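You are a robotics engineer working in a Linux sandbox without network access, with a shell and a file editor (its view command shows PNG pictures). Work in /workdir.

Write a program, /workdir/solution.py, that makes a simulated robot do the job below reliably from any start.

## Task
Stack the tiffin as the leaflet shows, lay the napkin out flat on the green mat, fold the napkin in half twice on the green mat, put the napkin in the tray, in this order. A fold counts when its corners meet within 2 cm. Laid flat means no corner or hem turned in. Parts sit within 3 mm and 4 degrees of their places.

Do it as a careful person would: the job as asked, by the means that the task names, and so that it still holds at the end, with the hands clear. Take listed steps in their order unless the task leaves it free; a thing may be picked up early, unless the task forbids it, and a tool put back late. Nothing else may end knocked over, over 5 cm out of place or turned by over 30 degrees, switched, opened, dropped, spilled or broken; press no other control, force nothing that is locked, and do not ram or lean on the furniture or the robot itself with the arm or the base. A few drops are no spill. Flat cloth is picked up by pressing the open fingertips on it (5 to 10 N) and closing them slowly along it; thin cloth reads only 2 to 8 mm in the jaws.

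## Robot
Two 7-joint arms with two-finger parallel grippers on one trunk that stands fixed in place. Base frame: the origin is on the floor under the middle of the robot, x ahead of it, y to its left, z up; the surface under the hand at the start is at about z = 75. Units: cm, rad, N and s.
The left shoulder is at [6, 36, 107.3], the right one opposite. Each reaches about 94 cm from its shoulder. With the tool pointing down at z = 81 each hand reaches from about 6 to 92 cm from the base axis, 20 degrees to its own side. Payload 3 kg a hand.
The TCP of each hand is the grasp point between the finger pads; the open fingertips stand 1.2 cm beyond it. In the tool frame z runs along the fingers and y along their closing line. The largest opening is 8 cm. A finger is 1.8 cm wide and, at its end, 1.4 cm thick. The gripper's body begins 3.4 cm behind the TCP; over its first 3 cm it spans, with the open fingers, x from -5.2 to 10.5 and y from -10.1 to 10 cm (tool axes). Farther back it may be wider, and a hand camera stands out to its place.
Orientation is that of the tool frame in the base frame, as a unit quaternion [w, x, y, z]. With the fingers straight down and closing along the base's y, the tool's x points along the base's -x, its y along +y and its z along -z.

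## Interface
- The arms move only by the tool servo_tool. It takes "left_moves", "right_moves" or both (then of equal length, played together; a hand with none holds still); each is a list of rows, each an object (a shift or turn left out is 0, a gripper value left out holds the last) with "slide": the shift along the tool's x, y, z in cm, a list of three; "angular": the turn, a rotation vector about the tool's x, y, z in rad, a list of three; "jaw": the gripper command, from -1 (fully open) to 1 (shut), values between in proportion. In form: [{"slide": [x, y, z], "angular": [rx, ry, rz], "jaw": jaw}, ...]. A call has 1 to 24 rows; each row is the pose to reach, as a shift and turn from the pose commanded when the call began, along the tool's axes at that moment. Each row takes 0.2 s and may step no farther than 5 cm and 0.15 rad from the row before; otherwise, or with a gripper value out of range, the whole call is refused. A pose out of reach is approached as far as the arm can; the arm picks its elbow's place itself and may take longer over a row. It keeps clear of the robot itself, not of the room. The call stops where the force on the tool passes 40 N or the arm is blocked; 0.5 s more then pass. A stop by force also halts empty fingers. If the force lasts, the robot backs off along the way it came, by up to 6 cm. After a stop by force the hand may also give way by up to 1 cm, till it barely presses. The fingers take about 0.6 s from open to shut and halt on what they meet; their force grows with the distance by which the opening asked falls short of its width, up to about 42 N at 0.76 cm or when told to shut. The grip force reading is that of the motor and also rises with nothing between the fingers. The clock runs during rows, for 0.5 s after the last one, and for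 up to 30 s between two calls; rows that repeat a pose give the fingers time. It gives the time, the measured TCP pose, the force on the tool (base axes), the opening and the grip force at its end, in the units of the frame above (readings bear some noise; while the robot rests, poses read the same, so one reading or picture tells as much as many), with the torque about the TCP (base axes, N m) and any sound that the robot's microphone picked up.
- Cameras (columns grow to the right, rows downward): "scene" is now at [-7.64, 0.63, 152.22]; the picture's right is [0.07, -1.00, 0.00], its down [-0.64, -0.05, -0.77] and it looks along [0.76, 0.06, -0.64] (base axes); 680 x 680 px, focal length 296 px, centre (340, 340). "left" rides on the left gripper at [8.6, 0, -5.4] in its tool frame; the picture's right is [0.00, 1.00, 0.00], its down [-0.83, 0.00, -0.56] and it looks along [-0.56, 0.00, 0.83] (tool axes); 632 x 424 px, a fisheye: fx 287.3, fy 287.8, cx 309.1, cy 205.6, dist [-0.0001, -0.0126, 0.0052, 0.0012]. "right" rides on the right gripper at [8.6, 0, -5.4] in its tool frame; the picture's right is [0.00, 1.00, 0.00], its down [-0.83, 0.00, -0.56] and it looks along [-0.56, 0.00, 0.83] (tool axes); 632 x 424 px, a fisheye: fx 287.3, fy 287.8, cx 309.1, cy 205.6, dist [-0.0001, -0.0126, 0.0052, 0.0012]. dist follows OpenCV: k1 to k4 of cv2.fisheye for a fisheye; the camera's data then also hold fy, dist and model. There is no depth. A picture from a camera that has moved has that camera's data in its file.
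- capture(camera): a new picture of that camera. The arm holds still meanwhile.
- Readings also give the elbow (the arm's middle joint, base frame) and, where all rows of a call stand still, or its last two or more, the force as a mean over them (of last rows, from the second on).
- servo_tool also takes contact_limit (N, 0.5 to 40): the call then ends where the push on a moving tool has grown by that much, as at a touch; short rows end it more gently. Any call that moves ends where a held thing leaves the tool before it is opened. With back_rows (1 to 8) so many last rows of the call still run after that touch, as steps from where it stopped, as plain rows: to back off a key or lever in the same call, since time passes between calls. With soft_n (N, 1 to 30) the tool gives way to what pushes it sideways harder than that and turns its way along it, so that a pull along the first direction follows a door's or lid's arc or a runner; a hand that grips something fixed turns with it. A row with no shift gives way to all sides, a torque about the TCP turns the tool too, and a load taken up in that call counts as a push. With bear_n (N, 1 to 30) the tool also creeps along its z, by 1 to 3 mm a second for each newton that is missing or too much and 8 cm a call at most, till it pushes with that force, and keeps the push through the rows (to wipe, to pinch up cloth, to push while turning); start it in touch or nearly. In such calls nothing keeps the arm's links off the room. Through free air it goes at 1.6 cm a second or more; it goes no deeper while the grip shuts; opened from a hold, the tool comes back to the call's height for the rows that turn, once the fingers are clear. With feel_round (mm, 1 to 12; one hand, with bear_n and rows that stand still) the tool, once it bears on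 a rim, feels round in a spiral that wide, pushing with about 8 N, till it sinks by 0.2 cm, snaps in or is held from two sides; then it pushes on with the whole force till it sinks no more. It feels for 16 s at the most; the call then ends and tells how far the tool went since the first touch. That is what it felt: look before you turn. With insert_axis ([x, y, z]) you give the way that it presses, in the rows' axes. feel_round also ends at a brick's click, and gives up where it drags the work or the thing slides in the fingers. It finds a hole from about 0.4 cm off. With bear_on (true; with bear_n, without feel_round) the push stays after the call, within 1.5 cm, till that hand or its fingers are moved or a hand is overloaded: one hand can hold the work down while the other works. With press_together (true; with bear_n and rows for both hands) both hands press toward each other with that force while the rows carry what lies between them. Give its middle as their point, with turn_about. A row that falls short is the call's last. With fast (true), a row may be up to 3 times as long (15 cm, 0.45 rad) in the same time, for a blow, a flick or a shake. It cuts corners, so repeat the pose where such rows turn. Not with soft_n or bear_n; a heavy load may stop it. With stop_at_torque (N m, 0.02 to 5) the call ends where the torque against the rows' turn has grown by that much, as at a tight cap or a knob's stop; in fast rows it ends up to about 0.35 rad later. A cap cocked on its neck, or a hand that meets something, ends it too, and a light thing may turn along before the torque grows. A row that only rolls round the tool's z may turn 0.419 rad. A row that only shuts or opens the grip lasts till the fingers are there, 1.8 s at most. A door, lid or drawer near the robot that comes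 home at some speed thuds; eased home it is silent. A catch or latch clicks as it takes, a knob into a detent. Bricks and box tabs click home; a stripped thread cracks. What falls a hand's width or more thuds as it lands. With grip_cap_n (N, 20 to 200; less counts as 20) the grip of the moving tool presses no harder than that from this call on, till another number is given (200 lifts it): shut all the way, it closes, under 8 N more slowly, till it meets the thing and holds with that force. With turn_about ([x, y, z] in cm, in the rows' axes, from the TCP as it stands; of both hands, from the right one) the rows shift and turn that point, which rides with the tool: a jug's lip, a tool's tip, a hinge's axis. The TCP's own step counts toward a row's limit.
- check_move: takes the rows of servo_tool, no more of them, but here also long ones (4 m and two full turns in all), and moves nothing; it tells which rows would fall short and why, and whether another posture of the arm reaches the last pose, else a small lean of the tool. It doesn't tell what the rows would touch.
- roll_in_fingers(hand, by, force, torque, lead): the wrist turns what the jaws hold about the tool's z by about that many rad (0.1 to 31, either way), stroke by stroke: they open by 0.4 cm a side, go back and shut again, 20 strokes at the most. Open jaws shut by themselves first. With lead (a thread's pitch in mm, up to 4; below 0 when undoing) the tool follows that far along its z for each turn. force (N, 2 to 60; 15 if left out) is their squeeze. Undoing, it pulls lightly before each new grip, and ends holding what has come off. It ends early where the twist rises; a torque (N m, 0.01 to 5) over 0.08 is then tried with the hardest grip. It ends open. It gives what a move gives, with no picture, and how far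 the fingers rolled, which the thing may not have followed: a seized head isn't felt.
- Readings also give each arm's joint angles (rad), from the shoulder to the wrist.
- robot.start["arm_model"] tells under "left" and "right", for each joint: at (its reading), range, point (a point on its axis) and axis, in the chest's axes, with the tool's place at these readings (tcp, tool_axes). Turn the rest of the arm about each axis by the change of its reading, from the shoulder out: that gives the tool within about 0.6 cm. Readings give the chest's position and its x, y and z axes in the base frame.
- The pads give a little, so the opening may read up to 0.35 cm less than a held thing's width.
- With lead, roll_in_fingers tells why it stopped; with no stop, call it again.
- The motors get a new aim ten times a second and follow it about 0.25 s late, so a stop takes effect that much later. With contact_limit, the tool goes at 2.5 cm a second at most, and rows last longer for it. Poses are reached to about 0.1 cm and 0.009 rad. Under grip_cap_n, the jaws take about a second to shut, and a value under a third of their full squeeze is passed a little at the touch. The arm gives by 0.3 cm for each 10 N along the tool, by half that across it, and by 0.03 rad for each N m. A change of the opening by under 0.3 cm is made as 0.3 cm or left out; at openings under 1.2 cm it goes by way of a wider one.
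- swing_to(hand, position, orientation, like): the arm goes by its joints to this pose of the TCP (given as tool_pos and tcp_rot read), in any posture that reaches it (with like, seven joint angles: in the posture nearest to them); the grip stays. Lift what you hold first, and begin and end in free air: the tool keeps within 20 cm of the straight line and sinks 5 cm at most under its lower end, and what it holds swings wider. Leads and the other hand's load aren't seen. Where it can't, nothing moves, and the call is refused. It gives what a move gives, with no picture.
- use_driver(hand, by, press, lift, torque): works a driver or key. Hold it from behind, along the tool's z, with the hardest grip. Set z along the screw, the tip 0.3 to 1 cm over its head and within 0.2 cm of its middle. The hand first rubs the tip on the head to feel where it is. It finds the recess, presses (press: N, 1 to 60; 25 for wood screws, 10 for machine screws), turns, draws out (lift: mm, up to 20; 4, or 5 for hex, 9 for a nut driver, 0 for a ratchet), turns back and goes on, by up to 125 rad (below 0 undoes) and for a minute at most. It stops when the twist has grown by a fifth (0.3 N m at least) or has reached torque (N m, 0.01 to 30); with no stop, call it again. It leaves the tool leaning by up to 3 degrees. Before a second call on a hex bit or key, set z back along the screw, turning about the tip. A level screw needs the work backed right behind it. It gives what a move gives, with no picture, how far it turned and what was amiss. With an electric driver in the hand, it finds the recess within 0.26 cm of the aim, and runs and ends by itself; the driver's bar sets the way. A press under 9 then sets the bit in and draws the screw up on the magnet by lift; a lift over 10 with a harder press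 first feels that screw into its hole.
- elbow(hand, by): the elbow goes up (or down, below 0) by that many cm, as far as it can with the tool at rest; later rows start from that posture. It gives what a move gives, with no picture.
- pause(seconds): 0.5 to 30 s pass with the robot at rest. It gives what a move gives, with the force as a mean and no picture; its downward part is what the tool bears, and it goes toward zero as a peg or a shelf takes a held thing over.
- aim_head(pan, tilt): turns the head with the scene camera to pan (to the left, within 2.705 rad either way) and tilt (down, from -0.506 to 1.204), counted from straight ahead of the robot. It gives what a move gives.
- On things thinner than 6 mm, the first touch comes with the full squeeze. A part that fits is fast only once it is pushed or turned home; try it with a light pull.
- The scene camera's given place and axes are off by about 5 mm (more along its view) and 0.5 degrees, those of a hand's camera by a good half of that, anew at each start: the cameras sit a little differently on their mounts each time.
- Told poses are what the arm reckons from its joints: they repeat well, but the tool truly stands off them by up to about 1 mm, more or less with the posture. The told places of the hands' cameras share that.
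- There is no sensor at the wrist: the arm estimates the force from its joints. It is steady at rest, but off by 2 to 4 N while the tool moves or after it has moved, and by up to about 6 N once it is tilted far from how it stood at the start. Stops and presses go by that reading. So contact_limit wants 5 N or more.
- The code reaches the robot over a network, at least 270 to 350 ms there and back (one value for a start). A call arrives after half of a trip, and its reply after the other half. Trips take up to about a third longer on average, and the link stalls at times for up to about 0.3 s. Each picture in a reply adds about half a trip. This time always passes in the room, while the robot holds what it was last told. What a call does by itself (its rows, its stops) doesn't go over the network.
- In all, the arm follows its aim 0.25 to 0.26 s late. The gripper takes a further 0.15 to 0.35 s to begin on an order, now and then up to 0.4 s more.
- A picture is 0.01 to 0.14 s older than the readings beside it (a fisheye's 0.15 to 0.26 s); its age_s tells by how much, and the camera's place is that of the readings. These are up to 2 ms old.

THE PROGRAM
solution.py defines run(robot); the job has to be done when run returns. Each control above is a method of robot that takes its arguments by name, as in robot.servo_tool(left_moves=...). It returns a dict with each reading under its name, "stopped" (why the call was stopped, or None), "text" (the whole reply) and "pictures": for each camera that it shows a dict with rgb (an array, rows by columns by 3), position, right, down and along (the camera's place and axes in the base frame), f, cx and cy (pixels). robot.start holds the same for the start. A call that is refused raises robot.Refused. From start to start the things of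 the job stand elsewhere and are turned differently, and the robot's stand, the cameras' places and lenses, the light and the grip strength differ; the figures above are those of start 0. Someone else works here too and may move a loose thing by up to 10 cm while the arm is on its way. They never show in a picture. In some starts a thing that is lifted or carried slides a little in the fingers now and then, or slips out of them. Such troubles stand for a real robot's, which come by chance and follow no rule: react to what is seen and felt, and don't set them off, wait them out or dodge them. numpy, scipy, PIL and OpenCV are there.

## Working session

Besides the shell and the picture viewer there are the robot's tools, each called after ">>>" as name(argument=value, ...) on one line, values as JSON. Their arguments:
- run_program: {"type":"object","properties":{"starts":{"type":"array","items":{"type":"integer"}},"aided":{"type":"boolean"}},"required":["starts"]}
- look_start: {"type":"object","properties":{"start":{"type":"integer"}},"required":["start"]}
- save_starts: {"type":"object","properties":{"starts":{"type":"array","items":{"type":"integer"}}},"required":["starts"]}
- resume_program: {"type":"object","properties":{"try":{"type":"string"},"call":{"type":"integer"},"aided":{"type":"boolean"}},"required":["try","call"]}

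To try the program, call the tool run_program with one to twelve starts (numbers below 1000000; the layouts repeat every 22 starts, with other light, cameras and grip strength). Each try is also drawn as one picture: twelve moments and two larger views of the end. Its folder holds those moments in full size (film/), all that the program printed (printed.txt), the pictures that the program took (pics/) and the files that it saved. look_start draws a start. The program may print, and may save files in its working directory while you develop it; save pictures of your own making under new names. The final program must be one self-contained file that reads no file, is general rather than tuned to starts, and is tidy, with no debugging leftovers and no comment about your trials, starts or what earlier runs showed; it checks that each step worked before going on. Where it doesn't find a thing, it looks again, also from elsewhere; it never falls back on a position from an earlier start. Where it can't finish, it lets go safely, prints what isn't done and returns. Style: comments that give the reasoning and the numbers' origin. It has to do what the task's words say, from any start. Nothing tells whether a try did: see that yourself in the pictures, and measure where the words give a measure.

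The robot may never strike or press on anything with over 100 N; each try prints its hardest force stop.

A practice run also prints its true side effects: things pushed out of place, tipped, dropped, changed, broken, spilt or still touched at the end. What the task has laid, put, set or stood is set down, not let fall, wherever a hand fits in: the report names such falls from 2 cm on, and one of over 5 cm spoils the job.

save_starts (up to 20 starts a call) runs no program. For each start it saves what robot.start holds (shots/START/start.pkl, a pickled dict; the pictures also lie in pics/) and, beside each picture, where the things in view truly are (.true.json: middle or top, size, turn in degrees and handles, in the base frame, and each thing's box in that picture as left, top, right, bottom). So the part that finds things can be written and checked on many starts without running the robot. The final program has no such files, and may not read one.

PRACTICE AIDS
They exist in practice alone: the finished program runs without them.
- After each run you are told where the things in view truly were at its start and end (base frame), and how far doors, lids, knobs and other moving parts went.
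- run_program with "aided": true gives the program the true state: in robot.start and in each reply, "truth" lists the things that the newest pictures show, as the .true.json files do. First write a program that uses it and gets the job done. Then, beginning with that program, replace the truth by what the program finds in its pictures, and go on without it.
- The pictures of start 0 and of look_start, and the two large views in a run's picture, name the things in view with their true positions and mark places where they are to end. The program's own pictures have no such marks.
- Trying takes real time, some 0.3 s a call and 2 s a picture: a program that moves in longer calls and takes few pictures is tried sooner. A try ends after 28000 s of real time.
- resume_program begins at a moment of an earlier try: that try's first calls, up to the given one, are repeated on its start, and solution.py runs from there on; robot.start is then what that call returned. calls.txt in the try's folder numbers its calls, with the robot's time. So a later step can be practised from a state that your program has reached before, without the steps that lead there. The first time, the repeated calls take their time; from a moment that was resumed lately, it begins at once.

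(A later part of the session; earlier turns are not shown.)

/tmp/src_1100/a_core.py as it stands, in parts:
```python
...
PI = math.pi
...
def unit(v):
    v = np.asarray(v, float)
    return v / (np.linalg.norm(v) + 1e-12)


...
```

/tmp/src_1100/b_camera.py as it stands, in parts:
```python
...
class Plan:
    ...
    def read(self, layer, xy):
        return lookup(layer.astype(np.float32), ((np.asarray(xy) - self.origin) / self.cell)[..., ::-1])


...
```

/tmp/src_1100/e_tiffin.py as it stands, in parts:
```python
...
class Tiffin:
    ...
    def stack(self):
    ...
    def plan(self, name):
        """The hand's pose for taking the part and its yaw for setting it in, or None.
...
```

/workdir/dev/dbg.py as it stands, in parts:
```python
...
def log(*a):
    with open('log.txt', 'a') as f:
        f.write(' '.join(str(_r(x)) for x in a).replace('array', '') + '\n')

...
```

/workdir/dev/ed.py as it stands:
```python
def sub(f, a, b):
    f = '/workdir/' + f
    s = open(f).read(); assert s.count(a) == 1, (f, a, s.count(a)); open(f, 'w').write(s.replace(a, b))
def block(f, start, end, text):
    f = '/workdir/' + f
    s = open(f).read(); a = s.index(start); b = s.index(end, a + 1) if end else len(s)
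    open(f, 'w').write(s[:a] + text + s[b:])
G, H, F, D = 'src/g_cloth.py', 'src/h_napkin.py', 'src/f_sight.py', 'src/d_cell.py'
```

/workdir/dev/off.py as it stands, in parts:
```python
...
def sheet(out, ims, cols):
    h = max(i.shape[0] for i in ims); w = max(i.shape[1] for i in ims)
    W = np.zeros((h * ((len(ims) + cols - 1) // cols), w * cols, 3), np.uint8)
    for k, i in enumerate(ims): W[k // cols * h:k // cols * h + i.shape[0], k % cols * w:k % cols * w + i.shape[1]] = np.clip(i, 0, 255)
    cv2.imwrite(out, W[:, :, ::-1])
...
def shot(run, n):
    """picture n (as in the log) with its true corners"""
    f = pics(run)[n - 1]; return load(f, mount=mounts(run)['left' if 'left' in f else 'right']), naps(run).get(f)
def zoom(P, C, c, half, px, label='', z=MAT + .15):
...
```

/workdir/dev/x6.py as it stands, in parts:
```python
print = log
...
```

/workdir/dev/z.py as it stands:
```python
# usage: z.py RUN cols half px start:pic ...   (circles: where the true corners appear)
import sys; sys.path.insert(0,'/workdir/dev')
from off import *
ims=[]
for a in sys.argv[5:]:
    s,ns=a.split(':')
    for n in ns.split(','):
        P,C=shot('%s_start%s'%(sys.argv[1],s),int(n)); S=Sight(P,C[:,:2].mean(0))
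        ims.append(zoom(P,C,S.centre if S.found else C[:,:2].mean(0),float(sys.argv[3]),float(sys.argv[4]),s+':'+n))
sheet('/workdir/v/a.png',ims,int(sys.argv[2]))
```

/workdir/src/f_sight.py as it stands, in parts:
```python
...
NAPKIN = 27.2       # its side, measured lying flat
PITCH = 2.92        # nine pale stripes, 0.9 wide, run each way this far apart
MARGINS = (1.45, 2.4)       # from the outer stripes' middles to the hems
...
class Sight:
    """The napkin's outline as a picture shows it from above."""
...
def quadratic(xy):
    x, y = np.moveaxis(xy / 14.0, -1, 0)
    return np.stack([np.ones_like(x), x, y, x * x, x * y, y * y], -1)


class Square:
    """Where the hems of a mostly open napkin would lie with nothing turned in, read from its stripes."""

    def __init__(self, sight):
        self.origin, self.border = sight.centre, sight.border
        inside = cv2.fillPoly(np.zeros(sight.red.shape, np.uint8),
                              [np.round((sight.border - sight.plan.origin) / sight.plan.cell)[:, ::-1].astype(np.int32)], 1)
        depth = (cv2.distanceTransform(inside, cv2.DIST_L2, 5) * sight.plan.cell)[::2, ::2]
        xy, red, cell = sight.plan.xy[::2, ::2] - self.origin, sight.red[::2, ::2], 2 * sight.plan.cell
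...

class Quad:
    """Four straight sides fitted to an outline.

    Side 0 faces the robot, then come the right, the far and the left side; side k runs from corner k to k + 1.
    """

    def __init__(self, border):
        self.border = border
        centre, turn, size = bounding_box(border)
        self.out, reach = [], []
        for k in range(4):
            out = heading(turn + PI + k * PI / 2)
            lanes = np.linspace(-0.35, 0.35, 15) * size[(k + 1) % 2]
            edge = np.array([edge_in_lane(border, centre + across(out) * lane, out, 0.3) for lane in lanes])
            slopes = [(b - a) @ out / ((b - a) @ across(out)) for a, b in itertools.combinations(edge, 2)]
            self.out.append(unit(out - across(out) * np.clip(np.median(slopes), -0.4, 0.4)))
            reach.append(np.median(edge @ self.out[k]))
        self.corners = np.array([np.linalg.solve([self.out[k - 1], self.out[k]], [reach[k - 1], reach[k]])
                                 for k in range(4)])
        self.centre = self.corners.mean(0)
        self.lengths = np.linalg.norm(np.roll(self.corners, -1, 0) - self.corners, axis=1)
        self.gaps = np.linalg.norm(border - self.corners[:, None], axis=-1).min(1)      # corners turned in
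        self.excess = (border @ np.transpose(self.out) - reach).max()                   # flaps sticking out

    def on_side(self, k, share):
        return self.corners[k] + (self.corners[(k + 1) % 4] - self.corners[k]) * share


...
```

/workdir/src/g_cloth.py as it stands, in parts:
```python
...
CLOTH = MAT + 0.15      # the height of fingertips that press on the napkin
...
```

```bash
cd /workdir; cat > dev/far.py <<'E'
import sys; sys.path.insert(0,'/workdir/dev')
from off import *
ims=[]
for d in sorted(sum((glob.glob(f'/workdir/runs/{r}_start*') for r in sys.argv[1:]),[])):
    run=d.split('/')[-1]; on=False; T=None
    for l in open(d+'/log.txt'):
        if l.startswith('> '): on=l.startswith('> turn_over'); T=None
        if on and l.startswith('tight'): T=float(l.split()[2])
        m=re.match(r'\s*pic(\d+) (\w) t(\d+).*open ([\d.]+)',l)
        if m and on and T and float(m[4])>0.8:
            P,C=shot(run,int(m[1])); S=Sight(P,C[:,:2].mean(0))
            if not S.found or not S.whole: continue
            on=False
            Q=Square(S); k=[np.argmin(np.linalg.norm(C[:,:2]-c,axis=1)) for c in Q.corners]; c=C[k]
            u=(Q.corners[2]+Q.corners[3]-Q.corners[0]-Q.corners[1])/2; v=(Q.corners[0]+Q.corners[3]-Q.corners[1]-Q.corners[2])/2
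            off=c[:,:2]-Q.corners
            print(run,m[1],'T%.1f'%T,'shear %.1f'%(u@unit(v)),'y0 %.0f'%Q.centre[1],'gaps',Q.gaps[::14].round(1),'FR',off[2].round(1),c[2,2],'FL',off[3].round(1),c[3,2],'NL',off[0].round(1),'NR',off[1].round(1))
            ims+=[zoom(P,C,Q.corners[3]+(-2,-2),4.5,16,run[2:3]+':'+run[9:]+':'+m[1]+' %.1f'%(u@unit(v))),zoom(P,C,Q.corners[2]+(-2,2),4.5,16,'')]
sheet('/workdir/v/a.png',ims,10)
E
rm -f v/a.png; python3 dev/far.py 068 071 072
```

```text
068_start100 21 T21.1 shear -1.1 y0 10 gaps [0.6 0.6 2.5 1.7] FR [-1.9  1.1] 0.9 FL [-0.2 -0.4] 0.1 NL [0.3 0.1] NR [0.  0.3]
068_start111 18 T23.0 shear -1.9 y0 -9 gaps [0.5 0.5 1.4 0. ] FR [-1.6 -0.1] 0.1 FL [-0.4  0.1] 0.8 NL [ 0.2 -0.3] NR [-0.1  0.4]
068_start85 18 T23.1 shear -0.2 y0 21 gaps [0.6 0.2 0.3 0.4] FR [-0.1  0.3] 0.4 FL [-0.   0.1] 0.1 NL [-0.2 -0.3] NR [ 0.2 -0.2]
068_start88 18 T22.4 shear -0.7 y0 2 gaps [0.4 1.5 0.2 0.9] FR [-0.6  0.2] 1.1 FL [-0.  -0.9] 0.1 NL [-0.1 -0.1] NR [0.4 1.5]
068_start90 18 T23.0 shear -0.6 y0 1 gaps [0.7 1.2 0.9 2. ] FR [0.  0.7] 0.7 FL [-1.4 -0.6] 1.7 NL [ 0.3 -0.3] NR [0.9 1.4]
068_start93 18 T23.0 shear -1.3 y0 0 gaps [0.4 0.3 1.6 0.1] FR [-2.1 -0.1] 0.1 FL [-0.3  0. ] 0.9 NL [ 0.1 -0.2] NR [-0.1 -0. ]
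068_start93 23 T22.9 shear 1.2 y0 1 gaps [0.2 0.8 1.9 1. ] FR [-2.   0.2] 1.4 FL [-1.2 -0.3] 0.7 NL [-0.1 -0. ] NR [0.7 0.3]
068_start96 19 T22.6 shear -0.8 y0 1 gaps [0.6 0.9 1.  0.2] FR [-0.4  0.3] 0.1 FL [-0.6  0.1] 1.2 NL [ 0.3 -0.1] NR [0.3 0.5]
068_start97 18 T22.5 shear 0.0 y0 11 gaps [0.4 0.4 1.1 0.1] FR [-0.9  0.7] 0.1 FL [-0.4  0.1] 0.7 NL [-0.1  0. ] NR [ 0.2 -0.1]
071_start101 15 T22.8 shear -0.4 y0 -1 gaps [0.5 0.7 0.8 0. ] FR [-0.2  0.9] 0.7 FL [-0.2 -0. ] 0.9 NL [ 0.2 -0.1] NR [0.7 0.2]
071_start101 16 T23.1 shear -0.6 y0 0 gaps [0.5 0.6 1.7 0. ] FR [-1.9 -0.1] 0.1 FL [0.  0.1] 0.8 NL [ 0.  -0.2] NR [0.3 0.3]
071_start101 19 T22.8 shear 0.3 y0 -0 gaps [0.3 0.8 1.2 0.1] FR [-1.1  0.8] 0.9 FL [-0.4  0.2] 0.9 NL [-0.1 -0.1] NR [0.8 0.2]
071_start102 15 T22.1 shear -1.3 y0 1 gaps [0.8 2.1 1.3 0.8] FR [-1.2  0.4] 0.3 FL [-0.3 -1. ] 0.8 NL [ 0.4 -0.5] NR [2.3 2.4]
071_start102 17 T23.0 shear 1.0 y0 0 gaps [1.3 1.  2.3 2.2] FR [-3.4  2.3] 1.6 FL [-0.7 -0.3] 0.2 NL [ 0.7 -1.2] NR [0.7 0.2]
071_start102 20 T22.9 shear -0.8 y0 1 gaps [0.5 0.3 1.  2. ] FR [-0.8 -0. ] 0.2 FL [-0.9 -1.4] 0.4 NL [0.3 0. ] NR [-0.2 -0. ]
071_start85 26 T20.8 shear -0.2 y0 21 gaps [1.2 0.4 0.9 0.3] FR [-0.6  1.1] 1.2 FL [-0.8  0.2] 1.1 NL [ 1.  -0.8] NR [ 0.  -0.3]
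071_start88 24 T22.9 shear -0.5 y0 2 gaps [0.6 2.  1.6 0.9] FR [-1.   0.2] 0.1 FL [-1.9 -0.7] 1.2 NL [-0.  -0.3] NR [1.4 2. ]
071_start88 27 T22.8 shear 0.8 y0 1 gaps [0.9 0.3 0.4 1.3] FR [-0.5  0.6] 1.3 FL [-1.4 -0.5] 0.5 NL [ 0.5 -0.3] NR [0.1 0.2]
071_start90 18 T22.9 shear -0.1 y0 1 gaps [0.6 0.7 2.3 2. ] FR [-1.   1.8] 0.1 FL [-0.4 -0.4] 0.2 NL [ 0.4 -0.3] NR [0.8 0.2]
071_start90 20 T23.0 shear 0.1 y0 2 gaps [0.5 1.4 0.9 1. ] FR [-0.4  0.1] 0.1 FL [-0.4 -1. ] 0.7 NL [ 0.4 -0.3] NR [0.5 1.5]
071_start96 15 T22.3 shear -2.8 y0 2 gaps [0.7 0.3 1.1 0. ] FR [-1.7 -0.2] 0.1 FL [0.1 0.9] 0.8 NL [ 0.4 -0.4] NR [-0.4  0.2]
071_start96 17 T23.0 shear 1.3 y0 1 gaps [0.2 0.9 0.2 0.4] FR [-0.8  0.1] 1.4 FL [-0.3 -0.1] 0.7 NL [0.1 0.3] NR [0.7 0.1]
071_start98 15 T22.6 shear -0.6 y0 2 gaps [1.  2.1 0.5 0.2] FR [-0.3 -0.2] 0.1 FL [-0.3 -0.2] 1.0 NL [0.8 0.2] NR [1.4 1.1]
071_start98 18 T20.4 shear 0.4 y0 -0 gaps [0.6 0.3 3.3 1.4] FR [-3.8  2.8] 1.8 FL [-1.7 -0.4] 1.6 NL [0.5 0.1] NR [ 0.2 -0. ]
071_start99 19 T22.9 shear 0.2 y0 11 gaps [0.3 0.6 0.5 0.2] FR [-1.5  0.1] 1.4 FL [-0.5 -0.1] 0.9 NL [ 0.1 -0.3] NR [-0.   0.3]
072_start110 21 T23.0 shear -1.4 y0 0 gaps [0.6 1.  2.6 0. ] FR [-0.9  0.8] 0.1 FL [-0.2 -0. ] 1.1 NL [ 0.4 -0.3] NR [0.3 0.9]
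072_start110 23 T22.6 shear 0.9 y0 0 gaps [0.3 1.  0.8 2. ] FR [-0.5  1. ] 1.0 FL [-0.6 -0.2] 0.1 NL [0.1 0.3] NR [0.6 1. ]
072_start112 15 T22.8 shear 0.5 y0 1 gaps [0.3 0.4 0.9 0.9] FR [-1.1  0.9] 0.5 FL [-0.3 -0.3] 0.1 NL [ 0.3 -0.4] NR [0.2 0.1]
072_start113 15 T23.0 shear -0.9 y0 1 gaps [3.3 3.1 0.  0.2] FR [-1.2  0.6] 2.1 FL [-1.1 -0.5] 0.3 NL [3.1 0.1] NR [ 3.  -0.1]
072_start114 15 T22.0 shear 0.6 y0 2 gaps [0.3 0.3 0.  2.3] FR [-0.4  0. ] 1.5 FL [-0.8 -2.5] 2.4 NL [0.3 0.1] NR [ 0.  -0.1]
072_start114 17 T22.7 shear -0.6 y0 1 gaps [0.4 0.4 1.7 0.6] FR [-0.6  0.1] 0.1 FL [ 0.3 -0.6] 0.4 NL [ 0.3 -0.2] NR [0.3 0.1]
072_start115 21 T23.0 shear -1.3 y0 1 gaps [0.4 0.9 0.9 0. ] FR [-0.6  0.1] 0.1 FL [-0.3  0.1] 1.3 NL [0.1 0.2] NR [0.2 0.9]
072_start116 15 T21.7 shear 0.3 y0 9 gaps [0.7 0.2 3.3 0.2] FR [-3.9  3.1] 1.0 FL [-0.3 -0.2] 1.0 NL [0.3 0. ] NR [0.2 0. ]
072_start117 15 T23.0 shear -0.3 y0 11 gaps [0.4 1.2 0.3 0.3] FR [-0.  -0.4] 0.2 FL [-0.6 -0.1] 1.1 NL [ 0.4 -0. ] NR [0.8 1. ]
072_start118 15 T22.8 shear -2.0 y0 2 gaps [0.3 0.2 1.2 0.5] FR [-1.1  0.2] 0.2 FL [-0.3 -0.6] 0.6 NL [-0.1 -0.4] NR [-0.4  0. ]
072_start122 21 T22.6 shear -0.0 y0 11 gaps [0.7 0.  0.4 0.6] FR [-1.1  1.2] 2.1 FL [-0.2 -0.4] 0.5 NL [ 0.3 -0.3] NR [0.  0.1]
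072_start133 18 T20.2 shear 0.5 y0 -9 gaps [0.5 2.3 0.3 1.6] FR [-0.2  0.4] 0.9 FL [-1.9 -0.5] 1.0 NL [0.3 0.1] NR [2.6 2.6]
072_start133 20 T23.0 shear 0.1 y0 -10 gaps [0.8 0.5 1.4 0. ] FR [-1.3  1.8] 0.1 FL [-0.5  0.1] 1.2 NL [ 0.3 -0.4] NR [0.4 0.3]
```

View /workdir/v/a.png

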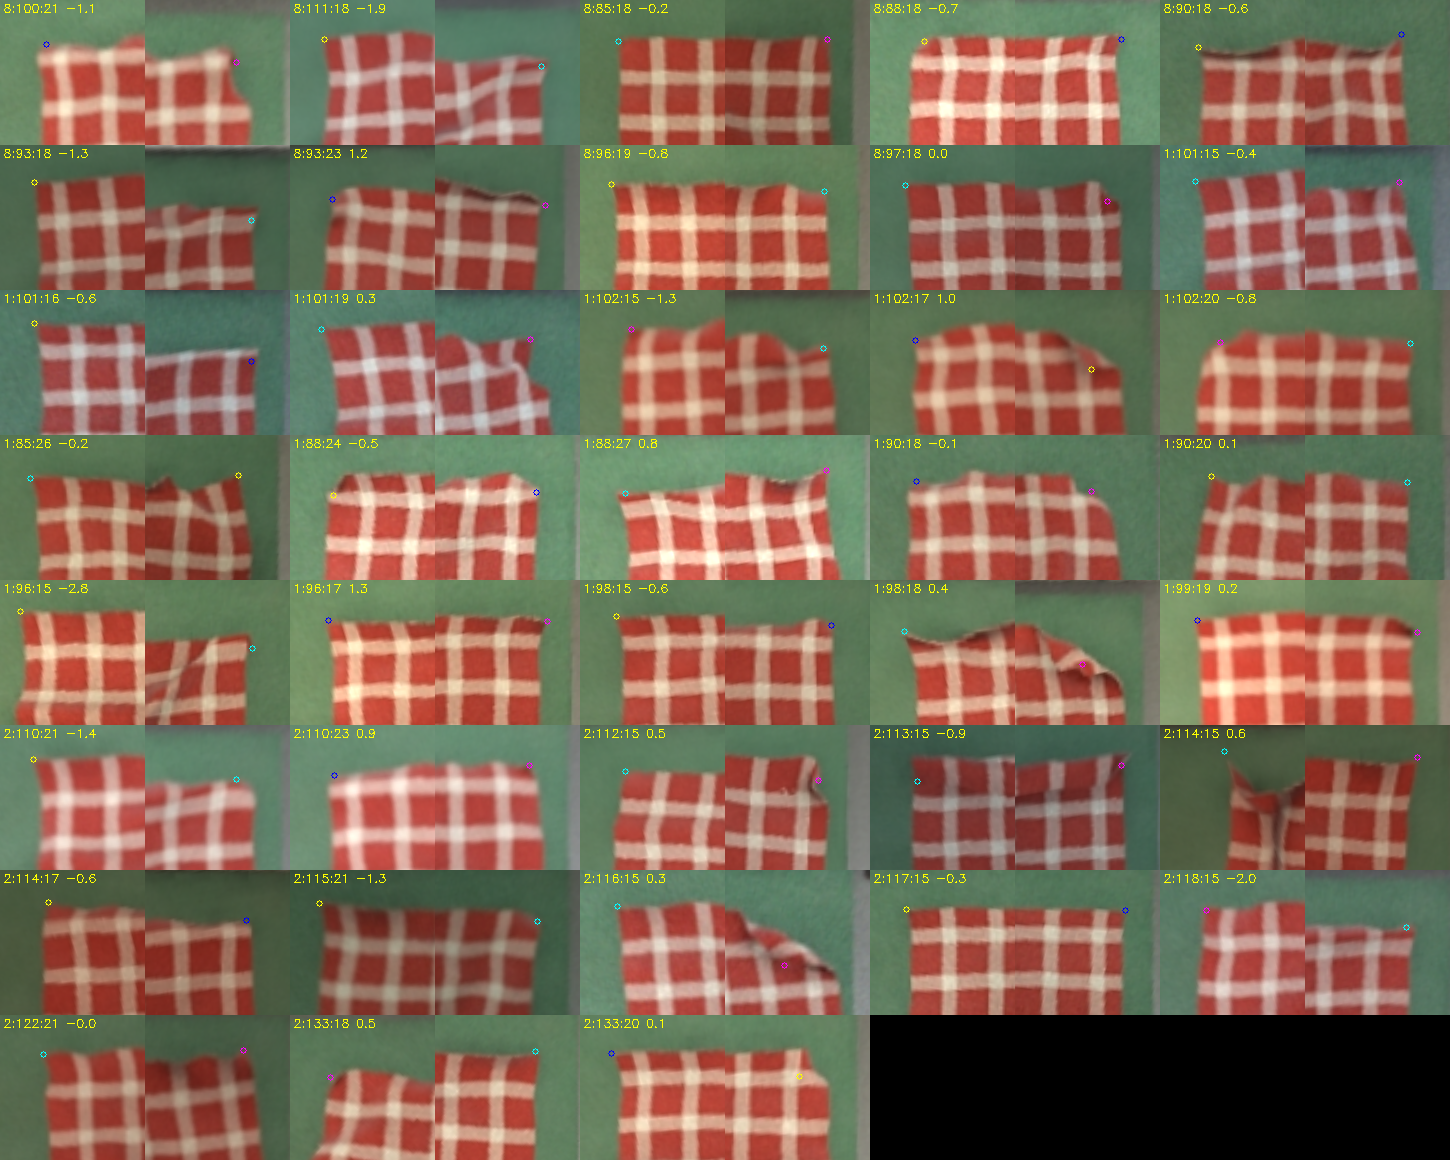

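```bash
cd /workdir; cp -r src /tmp/src_1200; python3 - <<'E'
import sys; sys.path.insert(0,'dev')
from ed import *
block(F,'class Square:','class Quad:','''class Weave:
    """Reads from the stripes where each point of the cloth on top lies.

    Its coordinates run along the stripes, about as `axes` point, and have pale stripes at whole pitches.
    """

    def __init__(self, sight, axes=np.eye(2)):
        self.origin, self.border, self.plan = sight.centre, sight.border, sight.plan
        self.inside = cv2.fillPoly(np.zeros(sight.red.shape, np.uint8),
                                   [np.round((sight.border - sight.plan.origin) / sight.plan.cell)[:, ::-1].astype(np.int32)], 1)
        depth = (cv2.distanceTransform(self.inside, cv2.DIST_L2, 5) * sight.plan.cell)[::2, ::2]
        xy, red, cell = sight.plan.xy[::2, ::2] - self.origin, sight.red[::2, ::2], 2 * sight.plan.cell
        body = depth > 0.4
        pale = (red[body].mean() - red) * body
        spectrum = np.abs(np.fft.fft2(pale * depth, (512, 512)))
        waves = np.stack(np.meshgrid(*[2 * PI * np.fft.fftfreq(512, cell)] * 2, indexing='ij'), -1)
        spectrum[np.abs(np.linalg.norm(waves, axis=-1) * PITCH / (2 * PI) - 1) > 0.15] = 0
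        first = waves.reshape(-1, 2)[spectrum.argmax()]
        second = waves.reshape(-1, 2)[(spectrum * (np.abs(waves @ first) < 0.5 * first @ first)).argmax()]
        self.points, self.model, self.follows = xy[body], np.zeros((6, 2)), True
        for k, wave in enumerate(sorted((first, second), key=lambda wave: -abs(wave @ axes[0]))):
            wave = wave * np.sign(wave @ axes[k])
            beat = ndimage.gaussian_filter(pale * np.exp(-1j * xy @ wave), 1.5 / cell)[body]
            phase, miss = self.follow(self.points, beat)
            phase[1:3] += wave * 14.0
            self.model[:, k] = phase * PITCH / (2 * PI)
            self.follows &= np.abs(miss) < 0.7
        self.fit = self.follows.mean()

    @staticmethod
    def follow(points, beat):
        """The stripes' phase as a quadratic, grown from the middle outwards; and what it misses by."""
        terms, radius = quadratic(points), np.linalg.norm(points, axis=1)
        model = np.r_[np.angle(beat[radius < 3].sum()), np.zeros(5)]
        stiffness = np.diag([0, 0.01, 0.01, 0.3, 0.3, 0.3]) * np.abs(beat).mean() * 50
        for reach in np.repeat([4, 6, 8, 10, 12, 15, 20], 3):
            miss = np.angle(beat * np.exp(-1j * terms @ model))
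            weights = np.abs(beat) * np.exp(-(miss / 0.7) ** 2) * (radius < reach)
            model += np.linalg.solve(terms.T * weights @ terms + stiffness + 1e-9 * np.eye(6), terms.T @ (weights * miss) - stiffness @ model)
        return model, miss

    def at(self, xy):
        return quadratic(np.asarray(xy) - self.origin) @ self.model

    def place(self, uv):
        back = np.linalg.lstsq(quadratic(quadratic(self.points) @ self.model), self.points, rcond=None)[0]
        return self.origin + quadratic(np.asarray(uv, float)) @ back

    def count_from(self, stripes, xy, uv):
        """Makes the coordinates those of the whole napkin, with pale stripes at `stripes` and about `uv` at xy."""
        self.model[0] += stripes + PITCH * np.round((uv - stripes - self.at(xy)) / PITCH)
        return self


class Square(Weave):
    """Where the hems of a mostly open napkin would lie with nothing turned in. Coordinates count from its middle.

    Side 0 faces the robot, then come the right, the far and the left side; side k runs from corner k to k + 1.
    """

    RING = np.array([(-1, 1), (-1, -1), (1, -1), (1, 1)]) * NAPKIN / 2

    def __init__(self, sight):
        super().__init__(sight)
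        # Where the stripes break off short of the outline, that is a flap's fold and no hem.
        trust = 0.3 + self.follows[spatial.cKDTree(self.points).query(self.border - self.origin)[1]] \\
            + 0.2 * (self.border[:, 0] < self.origin[0])
        self.stripes = np.array([-self.first_hem(run, trust) - NAPKIN / 2 for run in self.at(self.border).T])
        self.model[0] += self.stripes
        self.excess = np.abs(self.at(self.border)).max() - NAPKIN / 2
        self.corners = self.place(self.RING)
        self.centre = self.corners.mean(0)
        self.hems = np.concatenate([self.on_side(k, np.arange(14)[:, None] / 14) for k in range(4)])
        self.feet = self.border[np.linalg.norm(self.hems[:, None] - self.border, axis=-1).argmin(1)]
        self.gaps = np.linalg.norm(self.hems - self.feet, axis=1) * (self.plan.read(self.inside, self.hems) < 0.5)

    @staticmethod
    def first_hem(run, weights):
        """Of the places that the stripes allow for the hems, that which most of the outline keeps to."""
        def merit(low):
            beyond = np.abs(run - low - NAPKIN / 2) - NAPKIN / 2
            return weights @ (np.exp(-(beyond / 0.45) ** 2) - 2.0 * (beyond > 0.8))

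        return max((PITCH * n - margin for n in range(-9, 1) for margin in MARGINS), key=merit)

    def on_side(self, k, share):
        return self.place(self.RING[k] + (self.RING[(k + 1) % 4] - self.RING[k]) * share)


''')
E
cat > dev/est.py <<'E'
import sys; sys.path.insert(0,'/workdir/dev')
from off import *
np.set_printoptions(precision=1)
H=NAPKIN/2
for d in sorted(sum((glob.glob(f'/workdir/runs/{r}_start*') for r in sys.argv[1:]),[])):
    run=d.split('/')[-1]; marks={}; last=None
    for l in open(d+'/log.txt'):
        m=re.match(r'\s*pic(\d+) ',l)
        if m: last=int(m[1])
        if l.startswith('> fold_across'): marks={'flat':last}
        if l.startswith('strip'): marks['strip']=last
        if l.startswith('quarter'): marks['quarter']=last
    if 'quarter' not in marks: continue
    P,C=shot(run,marks['flat']); Q=Square(Sight(P,C[:,:2].mean(0)))
    k=[np.argmin(np.linalg.norm(C[:,:2]-c,axis=1)) for c in Q.corners]   # NL NR FR FL
    P,C=shot(run,marks['strip']); C=C[k]; S=Sight(P,C[:,:2].mean(0)+(6,0),CLOTH+0.3); q=Quad(S.border)
    W=Weave(S).count_from(Q.stripes,q.centre,np.array([-H/2,0]))
    tips=W.place([(-H,H),(-H,-H)])
    uv=W.at(S.border)
    fold=[uv[np.abs(uv[:,1]-y)<1.5,0].max() for y in (11,-11)]
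    lane=uv[(uv[:,0]>-H+0.6)&(uv[:,0]<-H+3.5),1]
    over=[np.median(lane[lane>0])-H,-np.median(lane[lane<0])-H]
    print(run,'fit %.2f'%W.fit,'tiperr',(C[:2,:2]-tips).ravel(),'fold',np.array(fold),'far-top x',np.array([C[3,0]-tips[0,0],C[2,0]-tips[1,0]]),'over',np.array(over),'est %.1f'%(over[0]-over[1]),'far-top y',np.array([C[3,1]-tips[0,1],C[2,1]-tips[1,1]]))
    P,C=shot(run,marks['quarter']); C=C[k]; S=Sight(P,C[:,:2].mean(0)+(6,6),CLOTH+0.7); q=Quad(S.border)
    W=Weave(S,-np.eye(2)).count_from(Q.stripes,q.centre,np.array([H/2,H/2]))
    tip=W.place((H,H))
    print('       quarter fit %.2f'%W.fit,'tiperr',C[3,:2]-tip,'tip-O',tip-q.corners[1],'folds',W.at(q.corners[[0,2,3]]).ravel(),' true-O NL,NR,FR',(C[:3,:2]-q.corners[1]).ravel())
E
python3 dev/est.py 068 071 072
```

```text
068_start111 fit 1.00 tiperr [ 0.1 -0.2  0.1  0.2] fold [-0.7  1.4] far-top x [0.7 3.2] over [-0.1  0. ] est -0.1 far-top y [-1.8 -1.7]
       quarter fit 0.95 tiperr [ 0.3 -0.2] tip-O [0.5 2.6] folds [15.7  2.1 -0.5 13.3  1.8  0.8]  true-O NL,NR,FR [ 1.   0.1 -0.1  1.9  3.  -0.1]
068_start85 fit 1.00 tiperr [-0.3 -0.   0.  -0. ] fold [-0.7 -0.6] far-top x [0.  0.4] over [-0.1 -0.3] est 0.2 far-top y [0.3 0.2]
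       quarter fit 1.00 tiperr [-0.1  0. ] tip-O [-0.   0.3] folds [13.6  0.2 -0.1 13.5  0.5  0.1]  true-O NL,NR,FR [ 0.2 -0.4 -0.3  0.9  0.2  1. ]
068_start88 fit 1.00 tiperr [0.  0.2 0.2 0.3] fold [ 0.4 -0.7] far-top x [3.5 0.8] over [-0.1 -0.1] est -0.0 far-top y [0.4 0.3]
       quarter fit 0.80 tiperr [2.6 0.9] tip-O [0.7 0.4] folds [13.5 -0.2 -1.  14.  -1.2  1.1]  true-O NL,NR,FR [ 1.  -0.3 -0.2  1.4  1.1  1.3]
068_start90 fit 1.00 tiperr [ 0.4 -0.1  0.3  0. ] fold [0.2 0.3] far-top x [0.7 3.9] over [-0.4 -0.1] est -0.3 far-top y [-1.7 -1.8]
       quarter fit 0.90 tiperr [0.3 3.1] tip-O [0.1 1.4] folds [15.4  0.5  0.7 11.5  1.5 -2.2]  true-O NL,NR,FR [ 1.5  1.1 -0.   2.3  3.7  0.1]
068_start93 fit 1.00 tiperr [ 0.  -0.1  0.4  0.3] fold [0.1 0.4] far-top x [0.7 0. ] over [ 0.5 -0.3] est 0.8 far-top y [0.9 0.4]
       quarter fit 1.00 tiperr [0.2 0. ] tip-O [-0.2  0.7] folds [13.8  0.9  1.  14.1  0.9  1. ]  true-O NL,NR,FR [-0.3  0.9  0.1 -0.2 -0.2  0.1]
068_start96 fit 1.00 tiperr [ 0.3 -0.   0.7  0.3] fold [-1.   1.4] far-top x [-0.5  3.9] over [-0.1 -0.5] est 0.4 far-top y [-1.6 -2.2]
       quarter fit 0.97 tiperr [ 0.3 -0.1] tip-O [-0.4  2.8] folds [15.1  1.7 -2.5 12.8  0.9  0.6]  true-O NL,NR,FR [ 0.7 -0.4 -0.   2.1  3.3 -0.4]
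068_start97 fit 1.00 tiperr [-0.2  0.2  0.1  0. ] fold [-0.7 -0.6] far-top x [0.2 0.5] over [ 0.2 -0. ] est 0.2 far-top y [0.6 1.1]
       quarter fit 0.99 tiperr [0.  0.1] tip-O [0.2 1.7] folds [13.7  0.1 -0.3 13.1  1.1  0.3]  true-O NL,NR,FR [ 1.2 -0.2 -0.2  2.3  0.3  2.2]
071_start101 fit 1.00 tiperr [-0.   0.2  0.4  0.5] fold [-0.6 -0.6] far-top x [0.5 1.2] over [ 0.2 -0.4] est 0.5 far-top y [0.6 1.2]
       quarter fit 1.00 tiperr [0.1 0.1] tip-O [0.  0.2] folds [13.7  0.3  0.1 14.   0.4  1.1]  true-O NL,NR,FR [ 0.2 -0.3  0.   0.3  0.3  0.5]
071_start96 fit 1.00 tiperr [0.2 0.1 0.7 0.2] fold [0.1 0.1] far-top x [0.9 0.2] over [ 0.6 -0.3] est 1.0 far-top y [1.2 0.6]
       quarter fit 1.00 tiperr [ 0.2 -0. ] tip-O [-0.6  1. ] folds [14.1  0.9  0.5 13.7  1.3  0.9]  true-O NL,NR,FR [-0.3  0.4 -0.1 -0.3 -0.3  0.6]
071_start98 fit 1.00 tiperr [ 0.3  0.   0.1 -0.1] fold [-0.6 -0.7] far-top x [0.7 1.7] over [ 0.  -0.3] est 0.4 far-top y [0.4 1.2]
       quarter fit 1.00 tiperr [0.  0.1] tip-O [-0.2  0.5] folds [13.7  0.4  0.  13.6  0.4  0.7]  true-O NL,NR,FR [ 0.4 -0.4 -0.2 -0.1  1.5  1.3]
071_start99 fit 1.00 tiperr [ 0.1  0.  -0.2  0.3] fold [0.1 0.1] far-top x [0.6 0.2] over [ 0.  -0.1] est 0.1 far-top y [ 0.3 -0.2]
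       quarter fit 0.84 tiperr [-0.1 -0.2] tip-O [-0.2  1.4] folds [14.   1.  -0.2 14.   1.1  0.9]  true-O NL,NR,FR [ 0.1 -0.3 -0.4  0.4 -0.1  0.1]
072_start112 fit 1.00 tiperr [ 0.2 -0.3 -0.2  0.2] fold [-0.6 -0.7] far-top x [0.5 1.1] over [-0.1 -0. ] est -0.0 far-top y [0.2 1.1]
       quarter fit 0.98 tiperr [0.1 0.3] tip-O [-0.2  1.1] folds [13.7  1.  -0.  13.8  0.5  0.8]  true-O NL,NR,FR [ 0.3  0.1 -0.   0.4  1.3  1.2]
072_start113 fit 1.00 tiperr [ 0.1  0.1  0.2 -0.2] fold [-0.6 -0.6] far-top x [0.4 1.2] over [-0.1  0.1] est -0.2 far-top y [-0. -0.]
       quarter fit 0.93 tiperr [0.4 2.8] tip-O [ 0.  -1.4] folds [14.  -1.7 -0.1 12.5  0.7 -1.3]  true-O NL,NR,FR [ 0.3  0.7 -0.1 -0.2  0.7 -0.4]
072_start114 fit 1.00 tiperr [ 0.3 -0.3  0.4 -0.1] fold [0.2 0.2] far-top x [0.6 1.2] over [-0.3  0.2] est -0.6 far-top y [-0.5 -0.5]
       quarter fit 0.97 tiperr [-0.   0.1] tip-O [0.2 1.5] folds [14.3  1.5  0.5 13.7  0.9  0.4]  true-O NL,NR,FR [ 0.7 -0.3  0.   0.3  0.9 -0.1]
072_start115 fit 0.99 tiperr [-0.2 -0.   0.3  0.9] fold [-0.5 -0.8] far-top x [2.2 2. ] over [-1.  -0.4] est -0.7 far-top y [-0.7 -0.7]
       quarter fit 0.85 tiperr [-0.4  2.3] tip-O [1.7 0.3] folds [14.6 -1.2  2.5 12.9  0.7 -0.8]  true-O NL,NR,FR [-0.3  0.2  0.1  1.3  1.6 -0.2]
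072_start116 fit 1.00 tiperr [0.1 0.1 0.2 0.2] fold [-0.6 -0.6] far-top x [0.5 0.7] over [0.1 0.1] est 0.0 far-top y [0.3 0.9]
       quarter fit 1.00 tiperr [0.4 0.2] tip-O [0.4 0.4] folds [14.  -0.1  0.3 13.6  0.5  0.3]  true-O NL,NR,FR [ 0.3 -0.1 -0.6  2.9 -0.2  3.3]
072_start117 fit 1.00 tiperr [0.3 0.1 0.6 0.7] fold [0.1 0.2] far-top x [0.4 0.2] over [-0.2  0.2] est -0.3 far-top y [-0.2 -0.8]
       quarter fit 1.00 tiperr [-0.1  0.1] tip-O [-0.1  0.6] folds [13.9  0.5  1.  13.3  0.9  0.5]  true-O NL,NR,FR [ 0.  -0.1  0.   1.  -0.1  0.1]
072_start118 fit 1.00 tiperr [-0.3  0.1 -0.2  0.2] fold [-0.5 -0.7] far-top x [0.6 0.5] over [-0.3  0.6] est -0.9 far-top y [-0.9 -1. ]
       quarter fit 1.00 tiperr [0.1 0.3] tip-O [0.5 1.1] folds [13.9  1.2  0.1 14.   0.5  0.9]  true-O NL,NR,FR [ 0.8 -0.6 -0.   0.9  0.7 -0.3]
072_start122 fit 1.00 tiperr [ 0.1  0.  -0.1  0. ] fold [0.5 0.8] far-top x [1.3 2.3] over [-0.1 -0.1] est 0.0 far-top y [-0.1  0.3]
       quarter fit 0.93 tiperr [-0.2  0.1] tip-O [1.1 1.7] folds [15.9  1.7  0.6 14.4  1.7  1.4]  true-O NL,NR,FR [ 0.5 -0.1  0.1 -0.2  2.6  0.1]
072_start133 fit 1.00 tiperr [ 0.2 -0.3  0.3  0.2] fold [0.2 0.1] far-top x [0.7 1.7] over [ 0.1 -0.3] est 0.4 far-top y [0.8 2.1]
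       quarter fit 1.00 tiperr [0.5 0.1] tip-O [-0.1  0.1] folds [13.9  1.   0.8 13.4  0.8  1.1]  true-O NL,NR,FR [0.6 0.4 0.5 0.8 1.9 2.5]
```

```bash
cd /workdir; rm -f v/a.png; python3 dev/z.py 072 5 22 8 151:12,13,15,16,17,18,19,20,21,22,23,25 112:24 115:32 118:24; grep -E "^(tip|second|tight|>|   \.)|!!" runs/072_start151/log.txt | cut -c1-200
```

```text
> open_up
tip right ([ 74.91 -13.87] [-0.92  0.39] 0.75) False
   . gather True (7.99 0.2)
tips 200.89 ((22.14 0.83) (25.81 0.18) (21.88 0.18) (22.05 0.11) (16.17 0.23) (4.49 0.43) (5.33 0.31) (0.94 0.0))
second ([51.82 25.41] [-0.01  1.  ] 0.83) [52.01 22.46 76.74  0.86 -0.16 -0.19] 4.5
   . gather True (0.31 0.2)
tight 20.61 22.88 (-0.6 -2.8 -1.1) (-0.2 4.2 1.0)
   . lay True (0.31 0.2)
tips 111.07 ((7.35 0.0) (10.35 0.0) (17.91 0.46))
> open_up
tip right ([72.62  6.52] [ 0.13 -0.99] 0.38) False
   . gather True (7.99 0.78)
tips 231.52 ((22.24 0.57) (28.39 0.0) (0.77 0.14))
second ([50.98 26.15] [-0.19  0.98] 0.57) [51.11 23.39 76.74  0.91 -0.15 -0.2 ] 4.5
   . gather True (0.65 0.2)
tight 20.67 22.44 (-0.7 -1.3 -0.2) (0.1 2.7 -0.2)
   . lay True (0.37 0.2)
tips 263.8 ()
> open_up
tip right ([61.65 13.06] [-0.19 -0.98] 0.51) False
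   . gather True (7.96 0.24)
tips 253.82 ((29.49 0.73) (26.0 0.41) (18.97 0.32) (23.68 0.0) (12.89 0.4) (5.16 0.49) (7.4 0.0) (0.29 0.0))
second ([58.61 29.  ] [0.74 0.67] 0.73) [55.82 28.44 76.55  0.77  0.    0.  ] 4.5
   !! 314.1 ['stopped in row 16 (left hand): the force on the tool passed its limit at 40 N (the readings are from after the stop); the commanded pose is now the measured one']
   . gather True (0.2 0.24)
tight 27.22 30.0 (-1.0 -0.3 -0.2) (0.5 2.2 -0.7)
   . lay True (0.2 0.24)
tips 229.45 ((22.34 0.8))
second ([58.72 17.37] [-1.    0.03] 0.8) [61.74 17.12 76.74  0.72  0.19  0.16] 5.4
   . gather True (0.2 0.27)
tight 20.01 20.97 (-0.4 -2.1 -0.2) (-0.6 2.8 -0.2)
   . lay True (0.2 0.27)
> open_up
tip right ([57.03  3.8 ] [-0.93 -0.36] 0.0) False
   . gather True (7.99 0.99)
tips 247.89 ((22.14 0.68) (17.15 0.59) (29.28 0.0) (3.1 0.55) (7.22 0.0) (2.75 0.08))
second ([50.64 26.16] [-0.29  0.96] 0.68) [50.56 23.59 76.74  0.93 -0.15 -0.2 ] 4.5
   . gather True (0.24 0.34)
tight 20.51 23.51 (-0.2 -3.7 0.1) (-0.1 4.8 0.7)
   . lay True (0.24 0.34)
tips 137.34 ((9.15 0.0) (12.33 0.39))
```

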